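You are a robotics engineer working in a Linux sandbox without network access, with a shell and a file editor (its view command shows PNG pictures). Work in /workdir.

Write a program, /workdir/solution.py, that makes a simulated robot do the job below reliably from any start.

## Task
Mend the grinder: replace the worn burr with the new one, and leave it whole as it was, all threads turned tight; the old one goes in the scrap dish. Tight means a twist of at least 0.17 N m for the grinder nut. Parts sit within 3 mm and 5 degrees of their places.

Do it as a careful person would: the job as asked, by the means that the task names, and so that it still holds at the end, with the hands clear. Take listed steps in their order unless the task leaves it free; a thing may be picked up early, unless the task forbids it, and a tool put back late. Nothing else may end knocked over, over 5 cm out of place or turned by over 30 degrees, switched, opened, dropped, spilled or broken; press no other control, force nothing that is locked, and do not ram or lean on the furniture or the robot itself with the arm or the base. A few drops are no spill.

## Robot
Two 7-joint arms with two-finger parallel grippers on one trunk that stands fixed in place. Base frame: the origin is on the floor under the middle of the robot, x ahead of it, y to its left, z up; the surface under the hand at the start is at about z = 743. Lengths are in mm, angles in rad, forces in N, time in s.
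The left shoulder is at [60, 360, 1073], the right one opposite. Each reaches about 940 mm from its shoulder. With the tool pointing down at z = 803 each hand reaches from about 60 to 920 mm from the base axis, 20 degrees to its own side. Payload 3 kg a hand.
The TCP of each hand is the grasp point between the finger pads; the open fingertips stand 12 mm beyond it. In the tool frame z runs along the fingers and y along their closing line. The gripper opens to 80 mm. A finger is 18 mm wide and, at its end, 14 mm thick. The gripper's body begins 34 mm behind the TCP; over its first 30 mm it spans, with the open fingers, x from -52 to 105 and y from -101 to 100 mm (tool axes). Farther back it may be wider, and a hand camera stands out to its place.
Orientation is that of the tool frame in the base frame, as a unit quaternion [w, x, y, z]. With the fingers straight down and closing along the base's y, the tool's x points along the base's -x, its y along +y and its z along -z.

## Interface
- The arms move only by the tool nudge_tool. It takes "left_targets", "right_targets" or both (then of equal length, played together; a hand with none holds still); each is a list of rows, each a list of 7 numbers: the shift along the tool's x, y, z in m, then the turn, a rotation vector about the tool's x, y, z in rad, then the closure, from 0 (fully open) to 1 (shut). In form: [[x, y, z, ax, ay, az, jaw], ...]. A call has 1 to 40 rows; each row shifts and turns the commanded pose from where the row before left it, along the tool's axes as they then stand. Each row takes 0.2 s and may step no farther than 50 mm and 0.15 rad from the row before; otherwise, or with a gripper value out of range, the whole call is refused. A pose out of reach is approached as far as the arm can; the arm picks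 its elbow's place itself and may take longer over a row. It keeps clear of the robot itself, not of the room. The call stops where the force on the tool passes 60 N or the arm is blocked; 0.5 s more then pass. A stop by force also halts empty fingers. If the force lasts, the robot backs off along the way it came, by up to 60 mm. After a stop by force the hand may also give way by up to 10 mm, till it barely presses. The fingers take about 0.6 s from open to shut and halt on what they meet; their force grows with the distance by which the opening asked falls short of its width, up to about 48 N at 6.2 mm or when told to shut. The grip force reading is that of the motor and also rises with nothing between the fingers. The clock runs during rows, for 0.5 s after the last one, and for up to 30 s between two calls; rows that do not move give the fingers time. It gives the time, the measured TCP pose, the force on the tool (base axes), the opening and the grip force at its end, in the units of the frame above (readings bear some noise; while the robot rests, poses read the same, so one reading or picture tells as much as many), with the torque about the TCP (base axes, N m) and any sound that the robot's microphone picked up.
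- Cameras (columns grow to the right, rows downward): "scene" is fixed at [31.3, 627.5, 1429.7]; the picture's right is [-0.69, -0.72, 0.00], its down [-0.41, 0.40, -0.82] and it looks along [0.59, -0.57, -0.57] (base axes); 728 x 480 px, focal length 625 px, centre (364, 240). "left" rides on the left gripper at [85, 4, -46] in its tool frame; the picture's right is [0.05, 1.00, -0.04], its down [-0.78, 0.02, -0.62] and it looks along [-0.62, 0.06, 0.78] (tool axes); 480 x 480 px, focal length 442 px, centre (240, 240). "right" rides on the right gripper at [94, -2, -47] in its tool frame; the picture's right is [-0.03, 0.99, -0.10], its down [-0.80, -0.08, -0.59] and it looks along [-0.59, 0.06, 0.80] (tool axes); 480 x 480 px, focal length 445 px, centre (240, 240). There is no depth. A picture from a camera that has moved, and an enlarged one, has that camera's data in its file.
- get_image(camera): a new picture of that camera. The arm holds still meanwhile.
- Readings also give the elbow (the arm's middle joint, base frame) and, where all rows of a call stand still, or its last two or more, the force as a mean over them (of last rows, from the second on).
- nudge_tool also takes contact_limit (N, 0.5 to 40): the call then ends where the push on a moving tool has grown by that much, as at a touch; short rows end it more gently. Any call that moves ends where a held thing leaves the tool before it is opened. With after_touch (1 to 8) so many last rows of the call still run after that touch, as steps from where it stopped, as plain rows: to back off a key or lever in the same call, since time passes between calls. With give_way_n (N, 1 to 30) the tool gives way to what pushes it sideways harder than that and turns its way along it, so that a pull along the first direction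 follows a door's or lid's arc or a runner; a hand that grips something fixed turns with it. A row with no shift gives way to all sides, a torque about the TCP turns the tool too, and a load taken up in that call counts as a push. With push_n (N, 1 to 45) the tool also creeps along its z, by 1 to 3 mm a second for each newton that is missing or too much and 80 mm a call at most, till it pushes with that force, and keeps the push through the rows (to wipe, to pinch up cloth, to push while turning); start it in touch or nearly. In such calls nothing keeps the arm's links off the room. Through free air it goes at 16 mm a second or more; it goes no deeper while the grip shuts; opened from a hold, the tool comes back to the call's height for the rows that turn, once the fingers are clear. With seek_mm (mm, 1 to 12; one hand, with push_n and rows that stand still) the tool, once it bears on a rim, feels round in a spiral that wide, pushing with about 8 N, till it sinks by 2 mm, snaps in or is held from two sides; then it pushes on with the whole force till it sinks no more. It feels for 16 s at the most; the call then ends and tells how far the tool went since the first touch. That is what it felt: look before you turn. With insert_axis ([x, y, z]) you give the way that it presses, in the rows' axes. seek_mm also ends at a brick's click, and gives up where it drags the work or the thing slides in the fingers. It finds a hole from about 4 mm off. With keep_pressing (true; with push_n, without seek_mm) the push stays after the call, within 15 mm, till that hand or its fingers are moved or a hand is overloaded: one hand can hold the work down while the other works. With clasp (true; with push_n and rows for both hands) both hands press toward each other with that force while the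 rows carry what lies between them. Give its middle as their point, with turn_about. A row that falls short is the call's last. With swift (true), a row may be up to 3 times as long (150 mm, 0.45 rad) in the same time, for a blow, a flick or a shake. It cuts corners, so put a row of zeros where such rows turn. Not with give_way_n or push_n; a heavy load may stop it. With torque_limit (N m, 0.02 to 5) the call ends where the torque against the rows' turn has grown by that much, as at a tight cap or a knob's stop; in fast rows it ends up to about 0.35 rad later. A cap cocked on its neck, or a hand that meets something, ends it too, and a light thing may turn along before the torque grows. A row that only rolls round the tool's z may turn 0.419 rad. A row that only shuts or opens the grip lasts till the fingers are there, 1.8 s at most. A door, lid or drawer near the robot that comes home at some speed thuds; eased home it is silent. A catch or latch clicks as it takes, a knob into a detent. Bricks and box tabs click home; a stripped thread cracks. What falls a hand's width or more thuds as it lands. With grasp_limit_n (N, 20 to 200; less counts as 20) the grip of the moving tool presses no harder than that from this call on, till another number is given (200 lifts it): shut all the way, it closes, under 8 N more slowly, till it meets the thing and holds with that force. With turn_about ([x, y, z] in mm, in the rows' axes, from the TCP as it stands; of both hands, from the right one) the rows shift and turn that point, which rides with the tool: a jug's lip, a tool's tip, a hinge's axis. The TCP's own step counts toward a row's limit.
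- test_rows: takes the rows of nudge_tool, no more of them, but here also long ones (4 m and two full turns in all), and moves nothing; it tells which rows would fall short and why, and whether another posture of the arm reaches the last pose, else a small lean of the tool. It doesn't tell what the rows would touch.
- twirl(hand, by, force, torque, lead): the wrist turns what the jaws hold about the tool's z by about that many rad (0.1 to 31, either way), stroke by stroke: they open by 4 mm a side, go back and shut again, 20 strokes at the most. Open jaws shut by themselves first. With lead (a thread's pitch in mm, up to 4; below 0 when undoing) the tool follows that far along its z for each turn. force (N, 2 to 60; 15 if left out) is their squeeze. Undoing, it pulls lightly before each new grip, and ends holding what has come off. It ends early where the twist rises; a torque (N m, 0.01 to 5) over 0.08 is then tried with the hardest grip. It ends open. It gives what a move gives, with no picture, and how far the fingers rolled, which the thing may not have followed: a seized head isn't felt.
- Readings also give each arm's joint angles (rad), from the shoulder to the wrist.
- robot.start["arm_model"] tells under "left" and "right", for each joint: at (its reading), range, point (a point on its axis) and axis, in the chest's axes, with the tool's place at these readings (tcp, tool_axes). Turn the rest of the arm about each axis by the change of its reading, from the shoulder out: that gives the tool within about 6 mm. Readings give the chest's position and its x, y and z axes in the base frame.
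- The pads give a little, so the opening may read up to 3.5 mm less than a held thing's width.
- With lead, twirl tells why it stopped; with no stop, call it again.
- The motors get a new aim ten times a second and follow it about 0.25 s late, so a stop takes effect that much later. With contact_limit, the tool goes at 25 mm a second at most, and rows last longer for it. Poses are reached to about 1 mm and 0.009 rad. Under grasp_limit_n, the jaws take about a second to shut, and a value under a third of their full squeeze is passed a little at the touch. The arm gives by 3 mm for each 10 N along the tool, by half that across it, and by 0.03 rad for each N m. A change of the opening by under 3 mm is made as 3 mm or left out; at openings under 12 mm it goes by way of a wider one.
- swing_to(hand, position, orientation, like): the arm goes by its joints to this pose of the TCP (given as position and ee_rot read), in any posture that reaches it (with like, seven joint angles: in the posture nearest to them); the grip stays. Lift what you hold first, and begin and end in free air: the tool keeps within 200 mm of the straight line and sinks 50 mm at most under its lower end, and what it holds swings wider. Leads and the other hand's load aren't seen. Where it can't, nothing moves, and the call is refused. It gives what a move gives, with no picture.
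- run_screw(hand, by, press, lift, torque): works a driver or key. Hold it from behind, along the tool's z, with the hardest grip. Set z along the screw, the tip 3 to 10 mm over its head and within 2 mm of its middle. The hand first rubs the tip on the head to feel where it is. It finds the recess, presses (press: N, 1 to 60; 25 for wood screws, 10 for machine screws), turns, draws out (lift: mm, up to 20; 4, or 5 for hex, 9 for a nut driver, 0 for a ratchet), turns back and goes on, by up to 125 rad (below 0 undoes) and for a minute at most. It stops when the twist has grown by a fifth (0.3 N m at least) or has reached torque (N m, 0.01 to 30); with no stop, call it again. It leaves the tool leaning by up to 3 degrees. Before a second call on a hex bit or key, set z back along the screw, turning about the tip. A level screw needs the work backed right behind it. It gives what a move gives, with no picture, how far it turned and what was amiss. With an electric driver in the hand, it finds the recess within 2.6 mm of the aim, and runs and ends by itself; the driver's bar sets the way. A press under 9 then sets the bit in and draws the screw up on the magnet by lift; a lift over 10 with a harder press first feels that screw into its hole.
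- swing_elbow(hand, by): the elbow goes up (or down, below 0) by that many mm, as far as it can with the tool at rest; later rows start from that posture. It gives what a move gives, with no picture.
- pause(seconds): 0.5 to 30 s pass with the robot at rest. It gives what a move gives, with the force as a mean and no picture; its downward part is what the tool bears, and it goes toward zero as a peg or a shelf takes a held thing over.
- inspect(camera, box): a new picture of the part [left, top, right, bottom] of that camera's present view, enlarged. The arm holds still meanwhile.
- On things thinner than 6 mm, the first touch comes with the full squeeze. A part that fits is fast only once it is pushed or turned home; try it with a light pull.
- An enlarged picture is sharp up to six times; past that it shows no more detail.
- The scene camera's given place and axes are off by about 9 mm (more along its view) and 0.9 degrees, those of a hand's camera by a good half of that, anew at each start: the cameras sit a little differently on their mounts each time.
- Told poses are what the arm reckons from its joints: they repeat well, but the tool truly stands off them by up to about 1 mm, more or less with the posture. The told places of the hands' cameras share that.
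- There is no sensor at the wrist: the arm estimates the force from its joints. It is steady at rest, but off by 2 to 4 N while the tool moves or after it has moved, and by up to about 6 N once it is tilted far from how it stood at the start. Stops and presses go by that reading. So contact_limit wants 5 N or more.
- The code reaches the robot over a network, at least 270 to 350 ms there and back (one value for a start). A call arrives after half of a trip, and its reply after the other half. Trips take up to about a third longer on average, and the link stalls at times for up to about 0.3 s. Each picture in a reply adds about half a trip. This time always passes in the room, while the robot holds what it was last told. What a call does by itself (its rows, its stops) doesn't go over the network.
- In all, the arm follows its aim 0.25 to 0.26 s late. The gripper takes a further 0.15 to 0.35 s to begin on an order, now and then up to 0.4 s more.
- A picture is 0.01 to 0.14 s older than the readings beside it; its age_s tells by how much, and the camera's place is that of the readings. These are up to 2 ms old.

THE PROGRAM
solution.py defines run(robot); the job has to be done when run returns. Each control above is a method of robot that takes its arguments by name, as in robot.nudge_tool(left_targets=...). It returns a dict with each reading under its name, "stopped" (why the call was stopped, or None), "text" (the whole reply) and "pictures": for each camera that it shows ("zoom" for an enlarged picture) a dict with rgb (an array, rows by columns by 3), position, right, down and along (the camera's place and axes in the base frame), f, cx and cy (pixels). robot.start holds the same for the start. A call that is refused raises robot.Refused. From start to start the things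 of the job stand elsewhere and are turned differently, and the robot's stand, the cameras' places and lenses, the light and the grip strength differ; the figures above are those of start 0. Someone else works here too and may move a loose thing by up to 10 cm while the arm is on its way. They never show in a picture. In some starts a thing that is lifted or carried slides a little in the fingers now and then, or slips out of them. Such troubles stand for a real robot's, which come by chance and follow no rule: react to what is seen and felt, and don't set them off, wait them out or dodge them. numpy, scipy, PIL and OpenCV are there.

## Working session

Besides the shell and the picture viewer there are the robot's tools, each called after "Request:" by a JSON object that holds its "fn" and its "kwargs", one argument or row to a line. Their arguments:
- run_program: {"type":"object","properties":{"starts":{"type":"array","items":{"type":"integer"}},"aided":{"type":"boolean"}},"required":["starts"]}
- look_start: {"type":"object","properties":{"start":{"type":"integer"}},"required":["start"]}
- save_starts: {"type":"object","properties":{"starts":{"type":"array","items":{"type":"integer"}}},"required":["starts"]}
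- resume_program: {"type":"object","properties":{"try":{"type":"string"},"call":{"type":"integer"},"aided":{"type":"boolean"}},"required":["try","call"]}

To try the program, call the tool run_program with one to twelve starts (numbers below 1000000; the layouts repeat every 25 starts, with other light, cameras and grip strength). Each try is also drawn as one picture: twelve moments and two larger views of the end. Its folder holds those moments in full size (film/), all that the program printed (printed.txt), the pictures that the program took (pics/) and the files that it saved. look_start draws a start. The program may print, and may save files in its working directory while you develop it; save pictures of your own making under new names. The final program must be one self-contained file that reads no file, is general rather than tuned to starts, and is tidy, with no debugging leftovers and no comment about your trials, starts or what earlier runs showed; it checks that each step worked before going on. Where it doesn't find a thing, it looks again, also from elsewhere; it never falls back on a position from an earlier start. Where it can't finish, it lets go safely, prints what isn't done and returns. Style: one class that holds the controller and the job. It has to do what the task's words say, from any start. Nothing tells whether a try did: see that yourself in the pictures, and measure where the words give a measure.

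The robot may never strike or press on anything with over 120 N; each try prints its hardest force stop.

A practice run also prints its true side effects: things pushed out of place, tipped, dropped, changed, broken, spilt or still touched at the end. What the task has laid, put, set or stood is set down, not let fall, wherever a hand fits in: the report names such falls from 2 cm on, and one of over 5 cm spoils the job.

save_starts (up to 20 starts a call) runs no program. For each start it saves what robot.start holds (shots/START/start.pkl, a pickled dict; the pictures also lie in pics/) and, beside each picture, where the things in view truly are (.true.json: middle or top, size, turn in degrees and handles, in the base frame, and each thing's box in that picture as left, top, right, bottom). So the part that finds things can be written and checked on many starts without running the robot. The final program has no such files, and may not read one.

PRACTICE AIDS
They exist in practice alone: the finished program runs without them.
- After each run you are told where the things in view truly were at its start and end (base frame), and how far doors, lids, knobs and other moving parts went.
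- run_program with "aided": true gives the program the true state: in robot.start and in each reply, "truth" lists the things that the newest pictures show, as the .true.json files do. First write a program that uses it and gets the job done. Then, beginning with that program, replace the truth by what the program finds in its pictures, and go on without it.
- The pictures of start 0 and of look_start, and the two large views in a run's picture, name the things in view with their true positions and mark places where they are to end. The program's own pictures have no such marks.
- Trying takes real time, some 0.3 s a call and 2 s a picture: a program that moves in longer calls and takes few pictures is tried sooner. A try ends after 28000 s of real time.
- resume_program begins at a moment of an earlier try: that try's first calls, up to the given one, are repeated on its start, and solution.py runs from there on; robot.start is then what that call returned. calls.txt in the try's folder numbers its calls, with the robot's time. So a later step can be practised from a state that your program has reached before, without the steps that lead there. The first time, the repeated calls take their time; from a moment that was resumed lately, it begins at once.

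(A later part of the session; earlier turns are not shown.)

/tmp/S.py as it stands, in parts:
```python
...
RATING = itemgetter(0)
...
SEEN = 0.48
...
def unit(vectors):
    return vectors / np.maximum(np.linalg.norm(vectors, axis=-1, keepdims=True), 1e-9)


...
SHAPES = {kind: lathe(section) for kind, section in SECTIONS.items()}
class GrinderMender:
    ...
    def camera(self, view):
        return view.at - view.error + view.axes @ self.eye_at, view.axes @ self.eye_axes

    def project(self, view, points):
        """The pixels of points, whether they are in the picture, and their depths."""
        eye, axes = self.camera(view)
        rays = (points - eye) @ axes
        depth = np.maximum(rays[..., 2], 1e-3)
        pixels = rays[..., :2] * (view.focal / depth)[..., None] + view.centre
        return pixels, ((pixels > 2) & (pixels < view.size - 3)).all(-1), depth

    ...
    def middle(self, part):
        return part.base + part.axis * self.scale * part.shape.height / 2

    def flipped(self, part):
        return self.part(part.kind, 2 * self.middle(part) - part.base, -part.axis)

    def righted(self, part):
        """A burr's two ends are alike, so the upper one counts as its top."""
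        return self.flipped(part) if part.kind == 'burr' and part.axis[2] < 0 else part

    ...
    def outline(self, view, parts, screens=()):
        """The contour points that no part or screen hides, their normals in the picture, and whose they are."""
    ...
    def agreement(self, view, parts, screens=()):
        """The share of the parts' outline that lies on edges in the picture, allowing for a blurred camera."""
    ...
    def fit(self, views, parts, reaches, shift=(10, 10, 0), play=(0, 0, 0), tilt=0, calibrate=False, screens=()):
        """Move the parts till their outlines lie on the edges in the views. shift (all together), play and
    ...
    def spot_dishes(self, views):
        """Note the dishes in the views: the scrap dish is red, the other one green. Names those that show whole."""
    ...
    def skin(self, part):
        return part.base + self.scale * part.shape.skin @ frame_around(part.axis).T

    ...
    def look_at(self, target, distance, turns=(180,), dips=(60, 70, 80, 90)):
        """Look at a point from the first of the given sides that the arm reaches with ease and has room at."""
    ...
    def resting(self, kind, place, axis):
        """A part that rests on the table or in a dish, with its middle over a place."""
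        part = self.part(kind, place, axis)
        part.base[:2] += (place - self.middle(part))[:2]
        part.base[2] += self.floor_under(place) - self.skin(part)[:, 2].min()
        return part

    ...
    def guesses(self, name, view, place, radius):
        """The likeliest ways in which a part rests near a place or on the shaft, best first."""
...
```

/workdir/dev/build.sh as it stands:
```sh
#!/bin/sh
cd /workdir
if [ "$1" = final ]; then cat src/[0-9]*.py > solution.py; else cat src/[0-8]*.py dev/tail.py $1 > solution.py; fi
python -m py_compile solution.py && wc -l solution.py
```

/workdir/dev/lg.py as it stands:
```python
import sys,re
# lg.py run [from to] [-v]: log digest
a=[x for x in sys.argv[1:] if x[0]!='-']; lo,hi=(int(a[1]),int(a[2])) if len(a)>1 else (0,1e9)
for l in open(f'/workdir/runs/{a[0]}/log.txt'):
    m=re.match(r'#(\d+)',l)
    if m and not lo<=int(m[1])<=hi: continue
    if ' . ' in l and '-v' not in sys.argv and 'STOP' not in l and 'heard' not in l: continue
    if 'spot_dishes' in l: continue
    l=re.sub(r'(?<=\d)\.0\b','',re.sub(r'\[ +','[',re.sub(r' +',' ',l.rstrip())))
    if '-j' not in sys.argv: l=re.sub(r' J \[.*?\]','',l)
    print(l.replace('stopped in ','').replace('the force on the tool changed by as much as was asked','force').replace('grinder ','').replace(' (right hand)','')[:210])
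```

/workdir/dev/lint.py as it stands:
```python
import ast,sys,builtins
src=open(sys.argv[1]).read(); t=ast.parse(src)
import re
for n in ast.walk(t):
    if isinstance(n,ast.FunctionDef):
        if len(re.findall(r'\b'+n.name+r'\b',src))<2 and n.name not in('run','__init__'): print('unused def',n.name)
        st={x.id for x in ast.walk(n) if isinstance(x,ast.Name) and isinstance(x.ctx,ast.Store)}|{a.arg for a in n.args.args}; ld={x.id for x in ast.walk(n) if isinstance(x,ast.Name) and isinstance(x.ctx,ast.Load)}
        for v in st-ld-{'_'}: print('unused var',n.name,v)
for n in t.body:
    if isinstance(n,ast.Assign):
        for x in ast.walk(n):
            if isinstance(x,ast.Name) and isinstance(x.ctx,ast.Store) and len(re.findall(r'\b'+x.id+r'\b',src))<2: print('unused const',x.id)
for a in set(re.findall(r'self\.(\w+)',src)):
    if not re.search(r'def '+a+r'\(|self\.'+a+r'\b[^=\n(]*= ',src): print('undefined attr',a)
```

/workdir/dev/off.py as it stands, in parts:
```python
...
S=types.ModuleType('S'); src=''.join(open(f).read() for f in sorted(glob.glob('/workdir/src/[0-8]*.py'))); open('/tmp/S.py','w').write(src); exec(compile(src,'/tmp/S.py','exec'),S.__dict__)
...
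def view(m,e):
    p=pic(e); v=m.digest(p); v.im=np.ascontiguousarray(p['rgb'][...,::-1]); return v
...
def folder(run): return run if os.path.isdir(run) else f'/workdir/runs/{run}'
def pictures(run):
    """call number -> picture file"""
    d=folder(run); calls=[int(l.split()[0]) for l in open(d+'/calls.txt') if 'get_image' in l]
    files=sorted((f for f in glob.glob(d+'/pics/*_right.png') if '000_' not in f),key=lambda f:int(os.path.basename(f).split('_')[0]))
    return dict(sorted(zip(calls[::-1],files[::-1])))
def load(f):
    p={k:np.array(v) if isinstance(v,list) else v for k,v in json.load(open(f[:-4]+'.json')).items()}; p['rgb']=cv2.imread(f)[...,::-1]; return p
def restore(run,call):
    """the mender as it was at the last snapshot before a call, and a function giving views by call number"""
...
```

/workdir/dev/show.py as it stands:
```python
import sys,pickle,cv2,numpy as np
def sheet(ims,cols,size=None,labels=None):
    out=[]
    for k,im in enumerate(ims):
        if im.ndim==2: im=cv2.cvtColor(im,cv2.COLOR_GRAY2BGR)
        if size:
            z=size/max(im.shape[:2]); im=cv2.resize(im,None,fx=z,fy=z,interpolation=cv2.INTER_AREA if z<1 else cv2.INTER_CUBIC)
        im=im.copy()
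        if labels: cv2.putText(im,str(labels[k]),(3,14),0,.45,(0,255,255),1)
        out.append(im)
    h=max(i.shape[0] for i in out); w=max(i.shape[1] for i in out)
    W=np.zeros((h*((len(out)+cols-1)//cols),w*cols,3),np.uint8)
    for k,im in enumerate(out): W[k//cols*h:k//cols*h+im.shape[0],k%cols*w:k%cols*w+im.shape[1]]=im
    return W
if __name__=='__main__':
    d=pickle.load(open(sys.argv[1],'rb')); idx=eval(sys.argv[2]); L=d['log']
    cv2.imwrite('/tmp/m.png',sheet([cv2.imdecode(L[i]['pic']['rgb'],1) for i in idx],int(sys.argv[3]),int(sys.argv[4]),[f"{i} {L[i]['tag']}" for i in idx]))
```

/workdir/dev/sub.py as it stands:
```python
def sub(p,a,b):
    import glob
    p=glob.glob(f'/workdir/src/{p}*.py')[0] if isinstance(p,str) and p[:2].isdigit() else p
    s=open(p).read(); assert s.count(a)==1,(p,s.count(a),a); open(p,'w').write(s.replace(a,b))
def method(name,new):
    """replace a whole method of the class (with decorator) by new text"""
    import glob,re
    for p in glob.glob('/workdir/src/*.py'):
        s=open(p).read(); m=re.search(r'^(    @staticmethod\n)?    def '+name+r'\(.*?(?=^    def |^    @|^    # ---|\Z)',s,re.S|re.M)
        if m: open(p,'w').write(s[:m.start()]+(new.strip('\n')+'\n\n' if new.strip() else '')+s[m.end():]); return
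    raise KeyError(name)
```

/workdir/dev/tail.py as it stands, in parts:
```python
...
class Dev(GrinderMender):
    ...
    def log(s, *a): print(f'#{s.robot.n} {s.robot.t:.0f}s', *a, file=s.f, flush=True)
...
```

```bash
cd /workdir && python dev/lg.py 040_start21 | awk '/DROP/{f=1} f' | head -30 | cut -c1-170; cat dev/pp.py; grep get_image runs/040_start21/calls.txt | awk '{print $1}' | tail -20 | tr '\n' ' '
```

```text
#132 341s DROP barrel
#133 346s TRUE barrel [788, -97, 784] tilt 99 yaw -85
#133 346s TRUE scrap dish [705, -99, 751] tilt 0 yaw -47
#134 348s !! set_down LookupError('the barrel slipped out of the fingers')
#134 348s !! lay_aside barrel LookupError('the barrel slipped out of the fingers')
#135 349s recover ->
#135 349s == lay_aside barrel
#138 353s spot True 0.58 foot [598.8 -32.4 829.6] tilt 0 err [-0.2 -0.4 0.6] truetilt 0 | worn burr [598 -32.3 777.5] tilt 0 err [0 -0.3 0.5] truetilt 0
#138 353s find_stack ->
#147 368s confirm barrel -> barrel: none
#165 399s confirm barrel -> barrel: none
#174 417s !! hunt barrel RuntimeError('the barrel was not found')
#174 417s !! find barrel RuntimeError('the barrel was not found')
#174 417s !! lay_aside barrel RuntimeError('the barrel was not found')
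#175 420s recover ->
#178 426s END scale 1.040334554485273 table 745.9333336740351 eye [4.3 -1 1.2] real 666.6455721855164
from off import *
ims=[]
for a in sys.argv[1:]:
    r,n=a.split('#'); P=pictures(r); k=min(P,key=lambda k:abs(k-int(n))); im=cv2.imread(P[k]); cv2.putText(im,f'{r[-3:]}#{k}',(5,20),0,.6,(0,255,255),2); ims.append(cv2.resize(im,(400,400),interpolation=cv2.INTER_AREA))
while len(ims)%3: ims.append(ims[0]*0)
cv2.imwrite('/workdir/pics/pp.png',np.vstack([np.hstack(ims[i:i+3]) for i in range(0,len(ims),3)]))
100 103 106 119 122 126 138 141 144 147 150 153 156 159 162 165 168 171 174 178 
```

```bash
cd /workdir/dev && python pp.py 040_start21#141 040_start21#144 040_start21#147 040_start21#159 040_start21#162 040_start21#165
```

```text
(no output)
```

View /workdir/pics/pp.png

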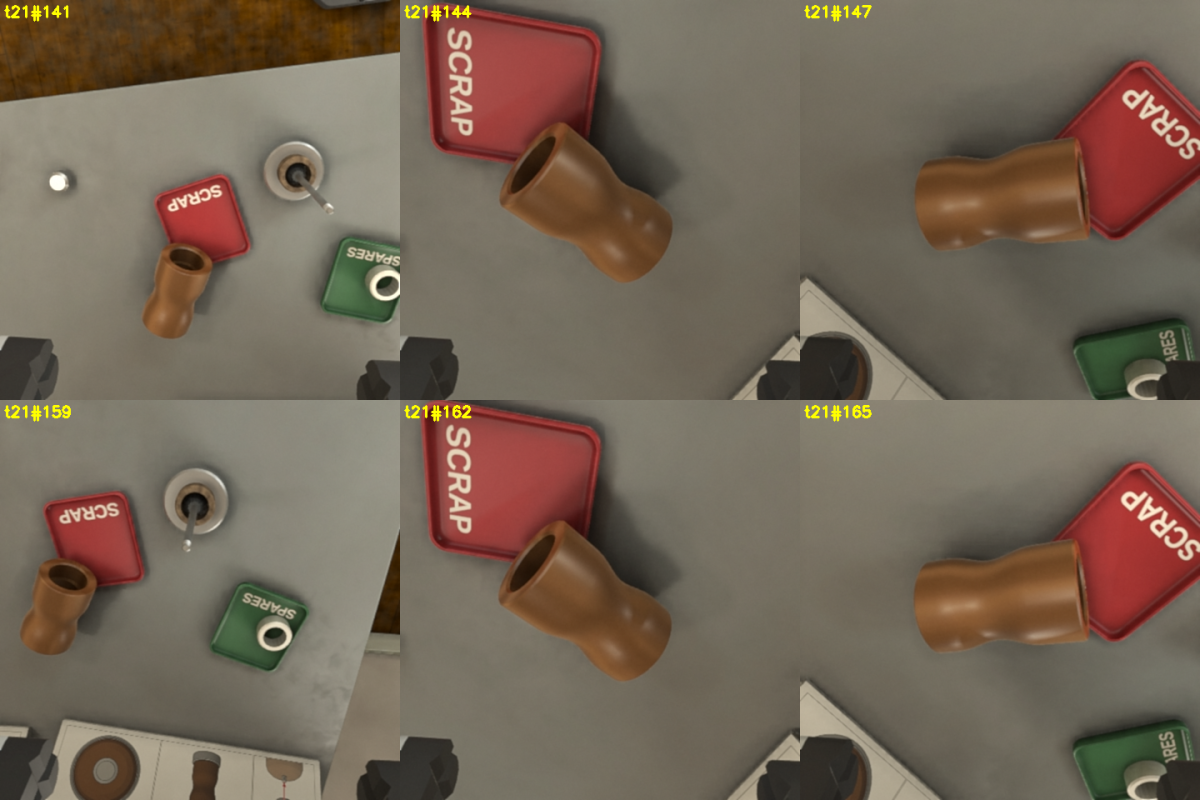

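```bash
cd /workdir/dev && cat > cf.py <<'E'
from off import *
from copy import copy
m,V=restore('040_start21',178)
m.state=dict(m.state); m.state['right_opening']=80
views=[V(144),V(147)]; name='barrel'; mid=np.array([788,-97,784.])
others=list(m.things.values())
def red(view,part):
    p,i,_=m.project(view,m.skin(part)); x,y=p[i].astype(int).T; return round(float(np.median(view.tint[y,x,0])-m.table_tint[0]),3)
hc=m.has_colour; m.has_colour=lambda *a:True
ims=[]
for v in views:
    for a,g in m.guesses(name,v,mid,30)[:3]:
        print('guess',round(a,2),m.middle(g),g.axis,'red',red(v,g))
        for part in (g,m.flipped(g)):
            fresh=[copy(x) for x in views]; m.fit(fresh,[part],[12,9,6,4,3,2,2],shift=(10,10,5),tilt=.2,screens=others)
            print('    ',np.array([m.agreement(x,[part],others) for x in fresh]),m.middle(part),part.axis)
print(m.table_tint,m.sharpness)
E
python cf.py
```

```text
guess 0.35 [787.36 -99.9  777.14] [0.93 0.36 0.02] red 0.34
     [0.27 0.14] [787.66 -99.56 780.56] [0.94 0.33 0.04]
     [0.24 0.17] [787.63 -99.66 778.55] [-0.94 -0.33 -0.05]
guess 0.25 [791.49 -93.76 776.68] [-1. -0. -0.] red 0.335
     [0.22 0.34] [790.39 -93.3  778.01] [-1.   -0.01  0.01]
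     [0.24 0.4 ] [791.21 -94.33 777.59] [ 1.    0.04 -0.01]
guess 0.24 [785.55 -96.99 777.07] [-0.94 -0.35 -0.  ] red 0.34
     [0.3  0.15] [785.67 -96.08 779.43] [-0.94 -0.35 -0.02]
     [0.3  0.18] [786.2  -97.08 779.97] [0.94 0.33 0.02]
guess 0.58 [790.67 -91.76 777.49] [ 1.    0.04 -0.05] red 0.351
     [0.3  0.55] [789.78 -93.93 780.43] [ 1.    0.04 -0.06]
     [0.2  0.32] [790.5  -93.18 778.66] [-1.   -0.03  0.03]
guess 0.29 [790.35 -91.1  776.91] [-1.   -0.01  0.02] red 0.353
     [0.19 0.34] [790.11 -92.38 777.91] [-1.    0.01 -0.  ]
     [0.28 0.51] [789.62 -93.21 779.56] [ 1.    0.02 -0.03]
guess 0.21 [782.17 -85.02 777.17] [-0.94 -0.35 -0.01] red 0.35
     [0.25 0.23] [782.22 -84.69 777.13] [-0.94 -0.34 -0.03]
     [0.23 0.19] [782.31 -84.7  776.46] [0.94 0.34 0.03]
[0.04 0.12] 0.9916167209575345
```

```bash
cd /workdir/dev && python - <<'E'
from sub import *
method('confirm','''
    def weigh(self, part, views, others):
        """Fit a part to close views. Gives how many edges it explains, its mean agreement, and the part."""
        views = [copy(view) for view in views]
        self.fit(views, [part], [12, 9, 6, 4, 3, 2, 2], shift=(10, 10, 5), tilt=0.2, screens=others)
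        agreement = np.array([self.agreement(view, [part], others) for view in views])
        lengths = [len(self.outline(view, [part], others)[0]) for view in views]
        return (agreement - 0.4) @ lengths, agreement.mean(), part

    def jiggled(self, part):
        """A part as it might lie if it leant on a rim or a neighbour."""
        moved = self.resting(part.kind, self.middle(part), unit(part.axis + self.dice.normal(0, 0.1, 3)))
        moved.base += np.r_[self.dice.normal(0, 2.5, 2), self.dice.uniform(0, 4)]
        return moved

    def confirm(self, name, middle):
        """Look at a place closely from two sides, and note how the part lies if it is there. Of the ways that fit,
        the one that explains the most edges wins: that tells a part's two ends apart."""
        others = [part for other, part in self.things.items() if other != name]
        distance = 170 + SHAPES[name.split()[-1]].height
        views = [self.look_at(middle, distance, turns, (85, 95, 70)) for turns in ((120, 90), (240, 190))]
        views = [view for view in views if view]
        guesses = [part for view in views for _, part in self.guesses(name, view, middle, 30)[:4]]
        fits = []
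        while guesses and len(fits) < 60:
            fits += [self.weigh(part, views, others) for guess in guesses for part in (guess, self.flipped(guess))]
            _, agreement, likeliest = max(fits, key=itemgetter(1))
            guesses = [self.jiggled(likeliest) for _ in range(4)] if 0.3 < agreement < 0.6 else []
        fits = [fit for fit in fits if fit[1] > SEEN]
        if fits:
            self.spot_dishes(views)
            self.things[name] = self.righted(max(fits, key=RATING)[2])
            self.lost.pop(name, None)
        return bool(fits)
''')
E
cat > cf2.py <<'E'
from off import *
import re
from multiprocessing import Pool
jobs=[]
for f in sorted(sum([glob.glob(f'/workdir/runs/{p}_*/log.txt') for p in sys.argv[1:]],[])):
    run=f.split('/')[-2]
    for l in open(f):
        g=re.match(r'#(\d+) \S+ +confirm (.*?) -> (.*)',l)
        if g: jobs.append((run,int(g[1]),g[2],g[3]))
def do(j):
    run,n,name,res=j; m,V=restore(run,n); P=sorted(k for k in pictures(run) if k<=n)[-2:]
    if 'foot' not in m.things:
        d=pickle.load(open(folder(run)+'/state.pkl','rb')); vars(m).update(d['saves'][min(k for k in d['saves'] if k>=n)])
    m.state=dict(m.state); m.state['right_opening']=80; views=[V(k) for k in P]
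    eye,ax=m.camera(views[0]); dist=170+S.SHAPES[name.split()[-1]].height
    e2,a2=m.camera(views[1]); t=np.linalg.lstsq(np.c_[ax[:,2],-a2[:,2]],e2-eye,rcond=None)[0]; mid=eye+ax[:,2]*t[0]
    it=iter(views); m.look_at=lambda *a:next(it); w=m.weigh; A=[]
    def weigh(*a): r=w(*a); A.append(r[1]); return r
    m.weigh=weigh; m.things.pop(name,None); t0=time.time(); ok=m.confirm(name,mid); p=m.things.get(name)
    nums=re.findall(r'\[(.*?)\]',res); true=np.array(nums[0].split(),float)-np.array(nums[1].split(),float) if len(nums)>1 else 0
    return f"{run} #{n} {name} was:{'none' if 'none' in res else np.array(nums[-1].split(),float)} {res.split('truetilt')[-1] if 'truetilt' in res else ''} now:{ok} n={len(A)} first={max(A[:16],default=0):.2f} best={max(A,default=0):.2f} "+(f"{m.middle(p)-true} tilt {np.arccos(p.axis[2])/S.DEG:.0f}" if p else '')+f' {time.time()-t0:.0f}s',len(A)>16 or not ok
cv2.setNumThreads(1)
with Pool(os.cpu_count()) as p:
    R=p.map(do,jobs)
print(len(R),'confirms')
for r,odd in R:
    if odd: print(r)
E
nproc; OMP_NUM_THREADS=1 OPENBLAS_NUM_THREADS=1 timeout 560 python cf2.py 040
```

```text
2
6 confirms
040_start21 #147 barrel was:none  now:True n=32 first=0.43 best=0.69 [787.91 -97.08 784.71] tilt 99 4s
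040_start21 #165 barrel was:none  now:True n=32 first=0.44 best=0.71 [788.15 -97.09 784.72] tilt 99 5s
```

```bash
cd /workdir/dev && OMP_NUM_THREADS=1 OPENBLAS_NUM_THREADS=1 timeout 570 python cf2.py 039
```

```text
52 confirms
```

```bash
cd /workdir && python dev/lg.py 040_start7 | grep -v "spot " | awk '/DROP/{f=1} f' | head -64 | cut -c1-150
```

```text
#132 331s DROP barrel
#133 334s TRUE barrel [423, -107, 777] tilt 90 yaw -39
#134 336s !! set_down LookupError('the barrel slipped out of the fingers')
#134 336s !! lay_aside barrel LookupError('the barrel slipped out of the fingers')
#135 338s recover ->
#135 338s == lay_aside barrel
#138 342s find_stack ->
#147 357s confirm barrel -> barrel [423.3 -106.9 777.8] tilt 90 err [0.3 0.1 0.8] truetilt 90
#147 357s hunt barrel ->
#147 357s find barrel -> barrel [423.3 -106.9 777.8] tilt 90 err [0.3 0.1 0.8] truetilt 90
#155 375s pick barrel -> True
#157 382s TRUE barrel [475, -200, 886] tilt 58 yaw -167
#158 391s TRUE barrel [535, -316, 850] tilt 18 yaw 105
#159 393s TRUE barrel [550, -341, 847] tilt 8 yaw 87
#160 397s TRUE barrel [550, -341, 797] tilt 8 yaw 87
#160 397s . creep>dropping r 15 [550.7 -339.8 55.2] [72 12] e [0 0 0] F [4.1 -2 -1.2] Tz 0.29 op 48.6 STOP row 15: force; the
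#161 399s TRUE barrel [549, -343, 794] tilt 0 yaw 87
#162 401s set_down ->
#162 401s lay_aside barrel -> False
#162 401s == lay_aside barrel
#163 401s find barrel -> barrel [549.4 -343.1 793.8] tilt 0 err [0.4 -0.1 -0.2] truetilt 0
#163 401s lay_aside barrel -> True
#163 401s == scrap worn burr
#173 433s find worn burr -> worn burr [478.6 57.2 777.8] tilt 0 err [-0.4 0.2 0.8] truetilt 0
#180 453s pick worn burr -> True
#181 457s TRUE worn burr [478, 57, 929] tilt 0 yaw -115
#183 460s TRUE worn burr [484, 81, 928] tilt 4 yaw -109
#184 468s TRUE worn burr [517, 200, 820] tilt 24 yaw -81
#185 471s TRUE worn burr [518, 200, 787] tilt 24 yaw -82
#186 473s TRUE worn burr [517, 200, 767] tilt 24 yaw -81
#186 473s . creep>dropping r 8 [515.8 201.6 34.6] [141 46] e [0 0 0] F [0.8 -0.8 2.9] Tz -0.08 op 35.3 STOP row 7: force; the
#187 474s . creep>dropping r 3 [516.4 201.3 34.5] [141 46] e [0 0 0] F [0.2 -0.2 3.1] Tz -0.12 op 35.3 STOP row 3: force; the
#188 476s TRUE worn burr [519, 199, 761] tilt 0 yaw -75
#189 478s set_down ->
#189 478s scrap worn burr -> False
#189 478s == scrap worn burr
#196 485s find worn burr -> worn burr [518.8 199.9 761.6] tilt 0 err [-0.2 0.9 0.6] truetilt 0
#196 485s scrap worn burr -> True
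#196 485s == put_on new burr
#199 488s find_stack ->
#203 494s find new burr -> new burr [317.7 22.8 762] tilt 1 err [0.7 0.8 1] truetilt 0
#210 510s pick new burr -> True
#212 514s TRUE burr [478, 57, 937] tilt 1 yaw -15
#213 518s TRUE burr [479, 56, 883] tilt 1 yaw -15
#214 522s TRUE burr [480, 55, 816] tilt 10 yaw -14
#215 526s TRUE burr [479, 55, 780] tilt 9 yaw -15
#215 526s . creep>dropping r 11 [479.7 52.6 46.6] [105 22] e [0 0 0] F [1.7 -0.5 -0.2] Tz 0.19 op 35.7 STOP row 11: force; the
#216 527s TRUE burr [478, 56, 777] tilt 0 yaw -12
#217 529s slide_on ->
#217 529s put_on new burr -> False
#217 529s == put_on new burr
#218 529s find new burr -> new burr [477.8 56.2 777.8] tilt 0 err [-0.2 0.2 0.8] truetilt 0
#218 529s put_on new burr -> True
#218 529s == put_on barrel
#219 529s find_stack ->
#222 533s find barrel -> barrel [549.9 -342.9 793.8] tilt 0 err [0.9 0.1 -0.2] truetilt 0
#230 551s pick barrel -> True
#232 553s TRUE barrel [501, -324, 777] tilt 90 yaw 52
#232 553s . go>dropping r 20 [542.3 -303.9 128] [66 10] e [0 0 0] F [3.4 -4.3 0.1] Tz 0.25 op 4.9 STOP row 4: the held thing left the tool; the comman
#232 553s !! slide_on LookupError('the barrel slipped out of the fingers')
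#232 553s !! put_on barrel LookupError('the barrel slipped out of the fingers')
#233 555s TRUE barrel [495, -332, 777] tilt 90 yaw 52
#234 559s recover ->
#234 559s == put_on barrel
```

```bash
cd /workdir && dev/build.sh final && python dev/lint.py solution.py; awk 'length>120{print FILENAME": "FNR}' solution.py; grep -n -i -E "truth|pickle|open\(|debug|start [0-9]|TODO" solution.py; cat dev/fake.py | head -30
```

```text
1493 solution.py
"""planner smoke test: ideal robot, no pictures"""
import sys,json; sys.path.insert(0,'/workdir/dev')
from off import *
from scipy.spatial.transform import Rotation
DEG=S.DEG;UP=S.UP
class Fake:
    class Refused(Exception): pass
    def __init__(s,st):
        s.start=st; s.s={k:v for k,v in st.items() if k!='pictures'}; s.s['text']=''; s.s['stopped']=None; s.P={}
        for h in ('left','right'):
            w,x,y,z=st[h+'_ee_rot']; s.P[h]=[np.array(st[h+'_position'],float),Rotation.from_quat([x,y,z,w]).as_matrix(),np.pi*S.SIDE[h]]
    def test_rows(s,**k):
        assert len(list(k.values())[0])<=40,len(list(k.values())[0]); return dict(text='ok')
    def pause(s,**k): return s.s
    def nudge_tool(s,**k):
        h='left' if 'left_targets' in k else 'right'; rows=k[h+'_targets']; p,R,hd=s.P[h]; assert 1<=len(rows)<=40; json.dumps(k)
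        for r in rows:
            assert np.linalg.norm(r[:3])<=.05 and np.linalg.norm(r[3:6])<=(.419 if r[3]==r[4]==0 else .15) and 0<=r[6]<=1,r
            p=p+R@r[:3]*1000; R=R@S.rotation(r[3:6]); a=np.arctan2(R[0,1],-R[1,1]); hd+=(a-hd+np.pi)%(2*np.pi)-np.pi
        s.P[h]=[p,R,hd]; q=Rotation.from_matrix(R).as_quat(); b=np.arctan2(p[1]+360*S.SIDE[h],p[0]-60)
        s.s=dict(s.s); s.s.update({h+'_position':p,h+'_ee_rot':[q[3],*q[:3]],h+'_joint angles':[0]*6+[np.pi-S.SIDE[h]*(hd-b)],'time_s':s.s['time_s']+.2*len(rows)+.85})
        m=s.m; near=min(m.things.values(),key=lambda t:np.linalg.norm(t.base+t.axis*S.GRASP.get(t.kind,999)-p),default=None)
        s.s[h+'_opening']=max(80*(1-rows[-1][6]),m.held.width if m.held and h=='right' else m.width(near.kind) if near else 0)
        s.s['stopped']='torque' if 'torque_limit' in k and p[2]<m.table+152.5*m.scale+15 else None
        import traceback
        if traceback.extract_stack()[-4].name=='screw_on' and rows[-1][2]<0: s.s['right_position']=p-UP*3
        return s.s
class M(S.GrinderMender):
    def look(s): return types.SimpleNamespace()
    def spot(s,*a,**k): return True
```

```bash
cd /workdir && cp -r src data/src_v6 && cp solution.py data/solution_v6.py && df -h /workdir | tail -1
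```

```text
/dev/vda        252G  8.0G   74G  10% /
```

Request:
{"fn": "run_program", "kwargs": {
  "starts": [102,103,104,105,106,107,108,109,110,111,112,113]
}}

```text
start 102: the program ran to its end; ended at 914 s after 355 calls; force stops 0; side effects: none; picture: runs/041_start102/film.png
truly, at the start (base frame, mm): grinder foot middle [584.0, -169.0, 817.0], turned -107.0 degrees; burr middle [371.0, -23.0, 751.0], turned 140.0 degrees; grinder barrel middle [584.0, -169.0, 805.0], turned -107.0 degrees; grinder head middle [584.0, -169.0, 866.0], turned -107.0 degrees; grinder nut middle [584.0, -169.0, 894.0], turned -107.0 degrees; mill scrap top [593.0, -24.0, 741.0], turned -140.0 degrees; grinder leaflet middle [842.0, -198.0, 864.0], turned -95.0 degrees; box leaflet middle [784.0, -618.0, 864.0], turned -101.0 degrees
truly, at the end (base frame, mm): grinder foot middle [585.0, -172.0, 817.0], turned -104.0 degrees; grinder barrel middle [585.0, -172.0, 805.0], turned -96.0 degrees; grinder head middle [585.0, -172.0, 866.0], turned -93.0 degrees; grinder nut middle [585.0, -172.0, 894.0], turned -54.0 degrees; worn burr middle [597.0, -17.0, 751.0], turned -37.0 degrees; mill scrap top [593.0, -18.0, 741.0], turned -140.0 degrees; grinder leaflet middle [842.0, -198.0, 864.0], turned -95.0 degrees; scrap dish middle [593.0, -18.0, 743.0], turned -140.0 degrees
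The grinder is mended.

start 103: the program ran to its end; ended at 891 s after 355 calls; force stops 0; side effects: none; picture: runs/041_start103/film.png
truly, at the start (base frame, mm): grinder foot middle [531.0, -129.0, 831.0], turned -122.0 degrees; burr middle [455.0, 15.0, 763.0], turned 172.0 degrees; grinder barrel middle [531.0, -129.0, 819.0], turned -122.0 degrees; grinder head middle [531.0, -129.0, 881.0], turned -122.0 degrees; grinder nut middle [531.0, -129.0, 911.0], turned -122.0 degrees; mill scrap top [695.0, -181.0, 753.0], turned -69.0 degrees
truly, at the end (base frame, mm): grinder foot middle [532.0, -130.0, 831.0], turned -122.0 degrees; grinder barrel middle [532.0, -131.0, 819.0], turned -113.0 degrees; grinder head middle [532.0, -131.0, 881.0], turned -114.0 degrees; grinder nut middle [532.0, -130.0, 911.0], turned -117.0 degrees; worn burr middle [696.0, -179.0, 763.0], turned -123.0 degrees; mill scrap top [695.0, -180.0, 753.0], turned -69.0 degrees; scrap dish middle [695.0, -180.0, 755.0], turned -69.0 degrees; spares dish middle [484.0, 18.0, 755.0], turned -106.0 degrees
The grinder is mended.

start 104: the program ran to its end; ended at 898 s after 356 calls; force stops 0; side effects: none; picture: runs/041_start104/film.png
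truly, at the start (base frame, mm): grinder foot middle [585.0, -84.0, 828.0], turned -28.0 degrees; burr middle [422.0, -8.0, 762.0], turned 58.0 degrees; grinder barrel middle [585.0, -84.0, 817.0], turned -28.0 degrees; grinder head middle [585.0, -84.0, 877.0], turned -28.0 degrees; grinder nut middle [585.0, -84.0, 906.0], turned -173.0 degrees; mill scrap top [686.0, 59.0, 753.0], turned -60.0 degrees; grinder leaflet middle [879.0, 78.0, 875.0], turned -57.0 degrees; scrap dish middle [686.0, 59.0, 755.0], turned -60.0 degrees
truly, at the end (base frame, mm): grinder foot middle [585.0, -87.0, 828.0], turned -27.0 degrees; grinder barrel middle [585.0, -86.0, 817.0], turned -17.0 degrees; grinder head middle [586.0, -87.0, 877.0], turned -16.0 degrees; grinder nut middle [585.0, -87.0, 906.0], turned -22.0 degrees; worn burr middle [686.0, 65.0, 762.0], turned -161.0 degrees; mill scrap top [686.0, 59.0, 753.0], turned -60.0 degrees; scrap dish middle [686.0, 59.0, 755.0], turned -60.0 degrees; spares dish middle [439.0, 5.0, 755.0], turned -62.0 degrees; grinder leaflet middle [879.0, 78.0, 875.0], turned -57.0 degrees
The grinder is mended.

start 105: the program ran to its end; ended at 456 s after 195 calls; force stops 0; side effects: none; picture: runs/041_start105/film.png
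truly, at the start (base frame, mm): grinder foot middle [433.0, 46.0, 815.0], turned -160.0 degrees; burr middle [427.0, 172.0, 753.0], turned -108.0 degrees; grinder barrel middle [433.0, 46.0, 804.0], turned -160.0 degrees; grinder head middle [433.0, 46.0, 862.0], turned -160.0 degrees; grinder nut middle [433.0, 46.0, 891.0], turned 86.0 degrees; mill scrap top [581.0, 90.0, 744.0], turned -50.0 degrees; spares dish middle [417.0, 159.0, 746.0], turned -68.0 degrees; scrap dish middle [581.0, 90.0, 746.0], turned -50.0 degrees
truly, at the end (base frame, mm): grinder foot middle [434.0, 45.0, 815.0], turned -159.0 degrees; burr middle [427.0, 172.0, 753.0], turned -108.0 degrees; grinder barrel middle [434.0, 45.0, 804.0], turned -153.0 degrees; grinder head middle [490.0, -190.0, 760.0], turned -173.0 degrees; grinder nut middle [579.0, -100.0, 747.0], turned 143.0 degrees; worn burr middle [435.0, 45.0, 768.0], turned -159.0 degrees; mill scrap top [581.0, 90.0, 744.0], turned -50.0 degrees; spares dish middle [417.0, 159.0, 746.0], turned -68.0 degrees; scrap dish middle [581.0, 90.0, 746.0], turned -50.0 degrees
Trying again: the nut slipped out of the fingers.
Trying again: the barrel slipped out of the fingers.
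Giving up: the grinder no longer stands in view. Not done: lay aside the barrel, scrap the worn burr, put on the new burr, put on the barrel, put on the head, put on the nut, scrap the worn burr.

start 106: the program ran to its end; ended at 999 s after 404 calls; force stops 0; side effects: none; picture: runs/041_start106/film.png
truly, at the start (base frame, mm): grinder foot middle [764.0, -15.0, 821.0], turned -74.0 degrees; burr middle [457.0, 2.0, 757.0], turned 104.0 degrees; grinder barrel middle [764.0, -15.0, 809.0], turned -74.0 degrees; grinder head middle [764.0, -15.0, 869.0], turned -74.0 degrees; grinder nut middle [764.0, -15.0, 897.0], turned -74.0 degrees; mill scrap top [615.0, -33.0, 748.0], turned -75.0 degrees; scrap dish middle [615.0, -33.0, 750.0], turned -75.0 degrees; spares dish middle [456.0, 27.0, 750.0], turned -130.0 degrees
truly, at the end (base frame, mm): grinder foot middle [767.0, -16.0, 821.0], turned -73.0 degrees; grinder barrel middle [767.0, -18.0, 809.0], turned -63.0 degrees; grinder head middle [767.0, -17.0, 869.0], turned -62.0 degrees; grinder nut middle [767.0, -16.0, 896.0], turned -100.0 degrees; worn burr middle [613.0, -33.0, 757.0], turned -64.0 degrees; mill scrap top [615.0, -33.0, 748.0], turned -75.0 degrees; scrap dish middle [615.0, -33.0, 750.0], turned -75.0 degrees; grinder leaflet middle [946.0, -40.0, 881.0], turned -89.0 degrees; spares dish middle [456.0, 27.0, 750.0], turned -130.0 degrees
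Trying again: the barrel slipped out of the fingers.
Trying again: the barrel is not where it was.
The grinder is mended.

start 107: the program ran to its end; ended at 805 s after 342 calls; force stops 0; side effects: none; picture: runs/041_start107/film.png
truly, at the start (base frame, mm): grinder foot middle [477.0, 57.0, 824.0], turned -114.0 degrees; burr middle [317.0, 22.0, 761.0], turned -19.0 degrees; grinder barrel middle [477.0, 57.0, 813.0], turned -114.0 degrees; grinder head middle [477.0, 57.0, 871.0], turned -114.0 degrees; grinder nut middle [477.0, 57.0, 900.0], turned 96.0 degrees; mill scrap top [515.0, 201.0, 752.0], turned -75.0 degrees; grinder leaflet middle [779.0, 107.0, 879.0], turned -84.0 degrees; scrap dish middle [515.0, 201.0, 754.0], turned -75.0 degrees
truly, at the end (base frame, mm): grinder foot middle [479.0, 55.0, 824.0], turned -114.0 degrees; grinder barrel middle [480.0, 55.0, 813.0], turned -103.0 degrees; grinder head middle [479.0, 55.0, 871.0], turned -102.0 degrees; grinder nut middle [479.0, 55.0, 899.0], turned -140.0 degrees; worn burr middle [513.0, 199.0, 761.0], turned -86.0 degrees; mill scrap top [515.0, 201.0, 752.0], turned -75.0 degrees; spares dish middle [346.0, 26.0, 754.0], turned -81.0 degrees; scrap dish middle [515.0, 201.0, 754.0], turned -75.0 degrees
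The grinder is mended.

start 108: the program ran to its end; ended at 1111 s after 467 calls; force stops 0; side effects: none; picture: runs/041_start108/film.png
truly, at the start (base frame, mm): grinder foot middle [435.0, -60.0, 827.0], turned -118.0 degrees; burr middle [350.0, 141.0, 761.0], turned -74.0 degrees; grinder barrel middle [435.0, -60.0, 815.0], turned -118.0 degrees; grinder head middle [435.0, -60.0, 876.0], turned -118.0 degrees; grinder nut middle [435.0, -60.0, 906.0], turned 31.0 degrees; mill scrap top [535.0, 123.0, 752.0], turned -95.0 degrees; box leaflet middle [762.0, -432.0, 885.0], turned -93.0 degrees; scrap dish middle [535.0, 123.0, 754.0], turned -95.0 degrees; grinder leaflet middle [809.0, 5.0, 885.0], turned -92.0 degrees
truly, at the end (base frame, mm): grinder foot middle [436.0, -64.0, 827.0], turned -120.0 degrees; grinder barrel middle [437.0, -65.0, 815.0], turned -111.0 degrees; grinder head middle [436.0, -64.0, 876.0], turned -111.0 degrees; grinder nut middle [436.0, -64.0, 904.0], turned -53.0 degrees; worn burr middle [538.0, 126.0, 761.0], turned -95.0 degrees; mill scrap top [535.0, 123.0, 752.0], turned -95.0 degrees
Trying again: the new burr slipped out of the fingers.
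Trying again: the nut slipped out of the fingers.
The grinder is mended.

start 109: the program ran to its end; ended at 834 s after 339 calls; force stops 0; side effects: none; picture: runs/041_start109/film.png
truly, at the start (base frame, mm): grinder foot middle [658.0, -89.0, 814.0], turned -34.0 degrees; burr middle [565.0, 49.0, 749.0], turned -24.0 degrees; grinder barrel middle [658.0, -89.0, 802.0], turned -34.0 degrees; grinder head middle [658.0, -89.0, 862.0], turned -34.0 degrees; grinder nut middle [658.0, -89.0, 891.0], turned -34.0 degrees; mill scrap top [773.0, 24.0, 740.0], turned -73.0 degrees
truly, at the end (base frame, mm): grinder foot middle [658.0, -93.0, 814.0], turned -35.0 degrees; grinder barrel middle [659.0, -93.0, 802.0], turned -45.0 degrees; grinder head middle [658.0, -93.0, 862.0], turned -22.0 degrees; grinder nut middle [658.0, -93.0, 890.0], turned -63.0 degrees; worn burr middle [772.0, 23.0, 749.0], turned -17.0 degrees; mill scrap top [773.0, 24.0, 740.0], turned -73.0 degrees; spares dish middle [570.0, 35.0, 742.0], turned -69.0 degrees; scrap dish middle [773.0, 24.0, 742.0], turned -73.0 degrees
The grinder is mended.

start 110: the program ran to its end; ended at 866 s after 362 calls; force stops 0; side effects: none; picture: runs/041_start110/film.png
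truly, at the start (base frame, mm): grinder foot middle [501.0, 32.0, 825.0], turned -81.0 degrees; burr middle [401.0, 138.0, 760.0], turned -119.0 degrees; grinder barrel middle [501.0, 32.0, 813.0], turned -81.0 degrees; grinder head middle [501.0, 32.0, 873.0], turned -81.0 degrees; grinder nut middle [501.0, 32.0, 903.0], turned -163.0 degrees; mill scrap top [558.0, 224.0, 750.0], turned 105.0 degrees; scrap dish middle [558.0, 224.0, 752.0], turned 105.0 degrees; spares dish middle [424.0, 132.0, 752.0], turned -66.0 degrees
truly, at the end (base frame, mm): grinder foot middle [502.0, 30.0, 825.0], turned -82.0 degrees; burr middle [502.0, 29.0, 776.0], turned 31.0 degrees; grinder barrel middle [503.0, 29.0, 813.0], turned -72.0 degrees; grinder head middle [503.0, 30.0, 873.0], turned -72.0 degrees; grinder nut middle [502.0, 30.0, 902.0], turned -23.0 degrees; worn burr middle [560.0, 227.0, 760.0], turned -39.0 degrees; mill scrap top [558.0, 224.0, 750.0], turned 105.0 degrees; spares dish middle [424.0, 132.0, 752.0], turned -66.0 degrees; scrap dish middle [558.0, 224.0, 752.0], turned 105.0 degrees
Trying again: the right arm fell short.
The grinder is mended.

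start 111: the program ran to its end; ended at 898 s after 373 calls; force stops 0; side effects: none; picture: runs/041_start111/film.png
truly, at the start (base frame, mm): grinder foot middle [514.0, -139.0, 813.0], turned -116.0 degrees; burr middle [384.0, -16.0, 744.0], turned -72.0 degrees; grinder barrel middle [514.0, -139.0, 801.0], turned -116.0 degrees; grinder head middle [514.0, -139.0, 864.0], turned -116.0 degrees; grinder nut middle [514.0, -139.0, 895.0], turned 177.0 degrees
truly, at the end (base frame, mm): grinder foot middle [513.0, -142.0, 813.0], turned -118.0 degrees; grinder barrel middle [515.0, -142.0, 801.0], turned -110.0 degrees; grinder head middle [514.0, -142.0, 864.0], turned -110.0 degrees; grinder nut middle [513.0, -142.0, 894.0], turned -94.0 degrees; worn burr middle [552.0, 14.0, 744.0], turned -59.0 degrees; mill scrap top [552.0, 15.0, 734.0], turned -97.0 degrees; spares dish middle [413.0, -24.0, 736.0], turned -106.0 degrees; scrap dish middle [552.0, 15.0, 736.0], turned -97.0 degrees
Trying again: the new burr slipped out of the fingers.
The grinder is mended.

start 112: the program ran to its end; ended at 415 s after 164 calls; force stops 0; side effects: none; picture: runs/041_start112/film.png
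truly, at the start (base frame, mm): grinder foot middle [513.0, 28.0, 818.0], turned -41.0 degrees; burr middle [336.0, 95.0, 751.0], turned -8.0 degrees; grinder barrel middle [513.0, 28.0, 806.0], turned -41.0 degrees; grinder head middle [513.0, 28.0, 868.0], turned -41.0 degrees; grinder nut middle [513.0, 28.0, 897.0], turned -41.0 degrees; mill scrap top [521.0, 143.0, 742.0], turned -74.0 degrees; scrap dish middle [521.0, 143.0, 744.0], turned -74.0 degrees; spares dish middle [347.0, 82.0, 744.0], turned -67.0 degrees
truly, at the end (base frame, mm): grinder foot middle [514.0, 27.0, 818.0], turned -41.0 degrees; burr middle [336.0, 95.0, 751.0], turned -8.0 degrees; grinder barrel middle [516.0, 27.0, 806.0], turned -38.0 degrees; grinder head middle [640.0, -191.0, 759.0], turned -56.0 degrees; grinder nut middle [520.0, -220.0, 746.0], turned -158.0 degrees; worn burr middle [515.0, 27.0, 768.0], turned -41.0 degrees; mill scrap top [521.0, 143.0, 742.0], turned -74.0 degrees; scrap dish middle [521.0, 143.0, 744.0], turned -74.0 degrees; spares dish middle [347.0, 82.0, 744.0], turned -67.0 degrees; grinder leaflet middle [825.0, 114.0, 874.0], turned -78.0 degrees
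Trying again: the barrel slipped out of the fingers.
Giving up: the grinder no longer stands in view. Not done: lay aside the barrel, scrap the worn burr, put on the new burr, put on the barrel, put on the head, put on the nut, scrap the worn burr.

start 113: the program ran to its end; ended at 926 s after 388 calls; force stops 0; side effects: none; picture: runs/041_start113/film.png
truly, at the start (base frame, mm): grinder foot middle [347.0, -161.0, 828.0], turned -85.0 degrees; burr middle [385.0, 0.0, 761.0], turned 37.0 degrees; grinder barrel middle [347.0, -161.0, 816.0], turned -85.0 degrees; grinder head middle [347.0, -161.0, 877.0], turned -85.0 degrees; grinder nut middle [347.0, -161.0, 906.0], turned -85.0 degrees; mill scrap top [520.0, -149.0, 752.0], turned -133.0 degrees; spares dish middle [372.0, -8.0, 754.0], turned -98.0 degrees
truly, at the end (base frame, mm): grinder foot middle [347.0, -166.0, 828.0], turned -84.0 degrees; burr middle [346.0, -166.0, 778.0], turned -26.0 degrees; grinder barrel middle [346.0, -166.0, 816.0], turned -79.0 degrees; grinder head middle [347.0, -166.0, 877.0], turned -75.0 degrees; grinder nut middle [347.0, -166.0, 906.0], turned -62.0 degrees; worn burr middle [520.0, -149.0, 761.0], turned -119.0 degrees; mill scrap top [521.0, -149.0, 752.0], turned -133.0 degrees; scrap dish middle [521.0, -149.0, 754.0], turned -133.0 degrees; spares dish middle [372.0, -7.0, 754.0], turned -98.0 degrees
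Trying again: the nut is not where it was.
The grinder is mended.
```

```bash
cd /workdir; for r in 105 112; do tail -26 runs/041_start$r/calls.txt | cut -c1-100 | grep -v test_rows; done; cd dev; python pp.py 041_start105#176 041_start105#179 041_start105#195 041_start112#145 041_start112#148 041_start112#164
```

```text
170 419.5 s nudge_tool
171 421.6 s nudge_tool
172 423.2 s nudge_tool
173 426.7 s nudge_tool
175 430.5 s nudge_tool
176 430.9 s get_image
178 435.1 s nudge_tool
179 435.5 s get_image
181 439.9 s nudge_tool
182 440.3 s get_image
184 443.3 s nudge_tool
185 443.6 s get_image
187 447.5 s nudge_tool
188 447.8 s get_image
190 450.8 s nudge_tool
191 451.1 s get_image
192 452.8 s nudge_tool
194 455.4 s nudge_tool
195 455.7 s get_image
139 379.3 s nudge_tool
140 381.8 s nudge_tool
141 383.2 s nudge_tool
142 386.8 s nudge_tool
144 390.7 s nudge_tool
145 391.0 s get_image
147 395.1 s nudge_tool
148 395.5 s get_image
150 399.5 s nudge_tool
151 399.8 s get_image
153 402.9 s nudge_tool
154 403.3 s get_image
156 407.2 s nudge_tool
157 407.5 s get_image
159 410.4 s nudge_tool
160 410.8 s get_image
161 412.4 s nudge_tool
163 414.7 s nudge_tool
164 415.0 s get_image
```

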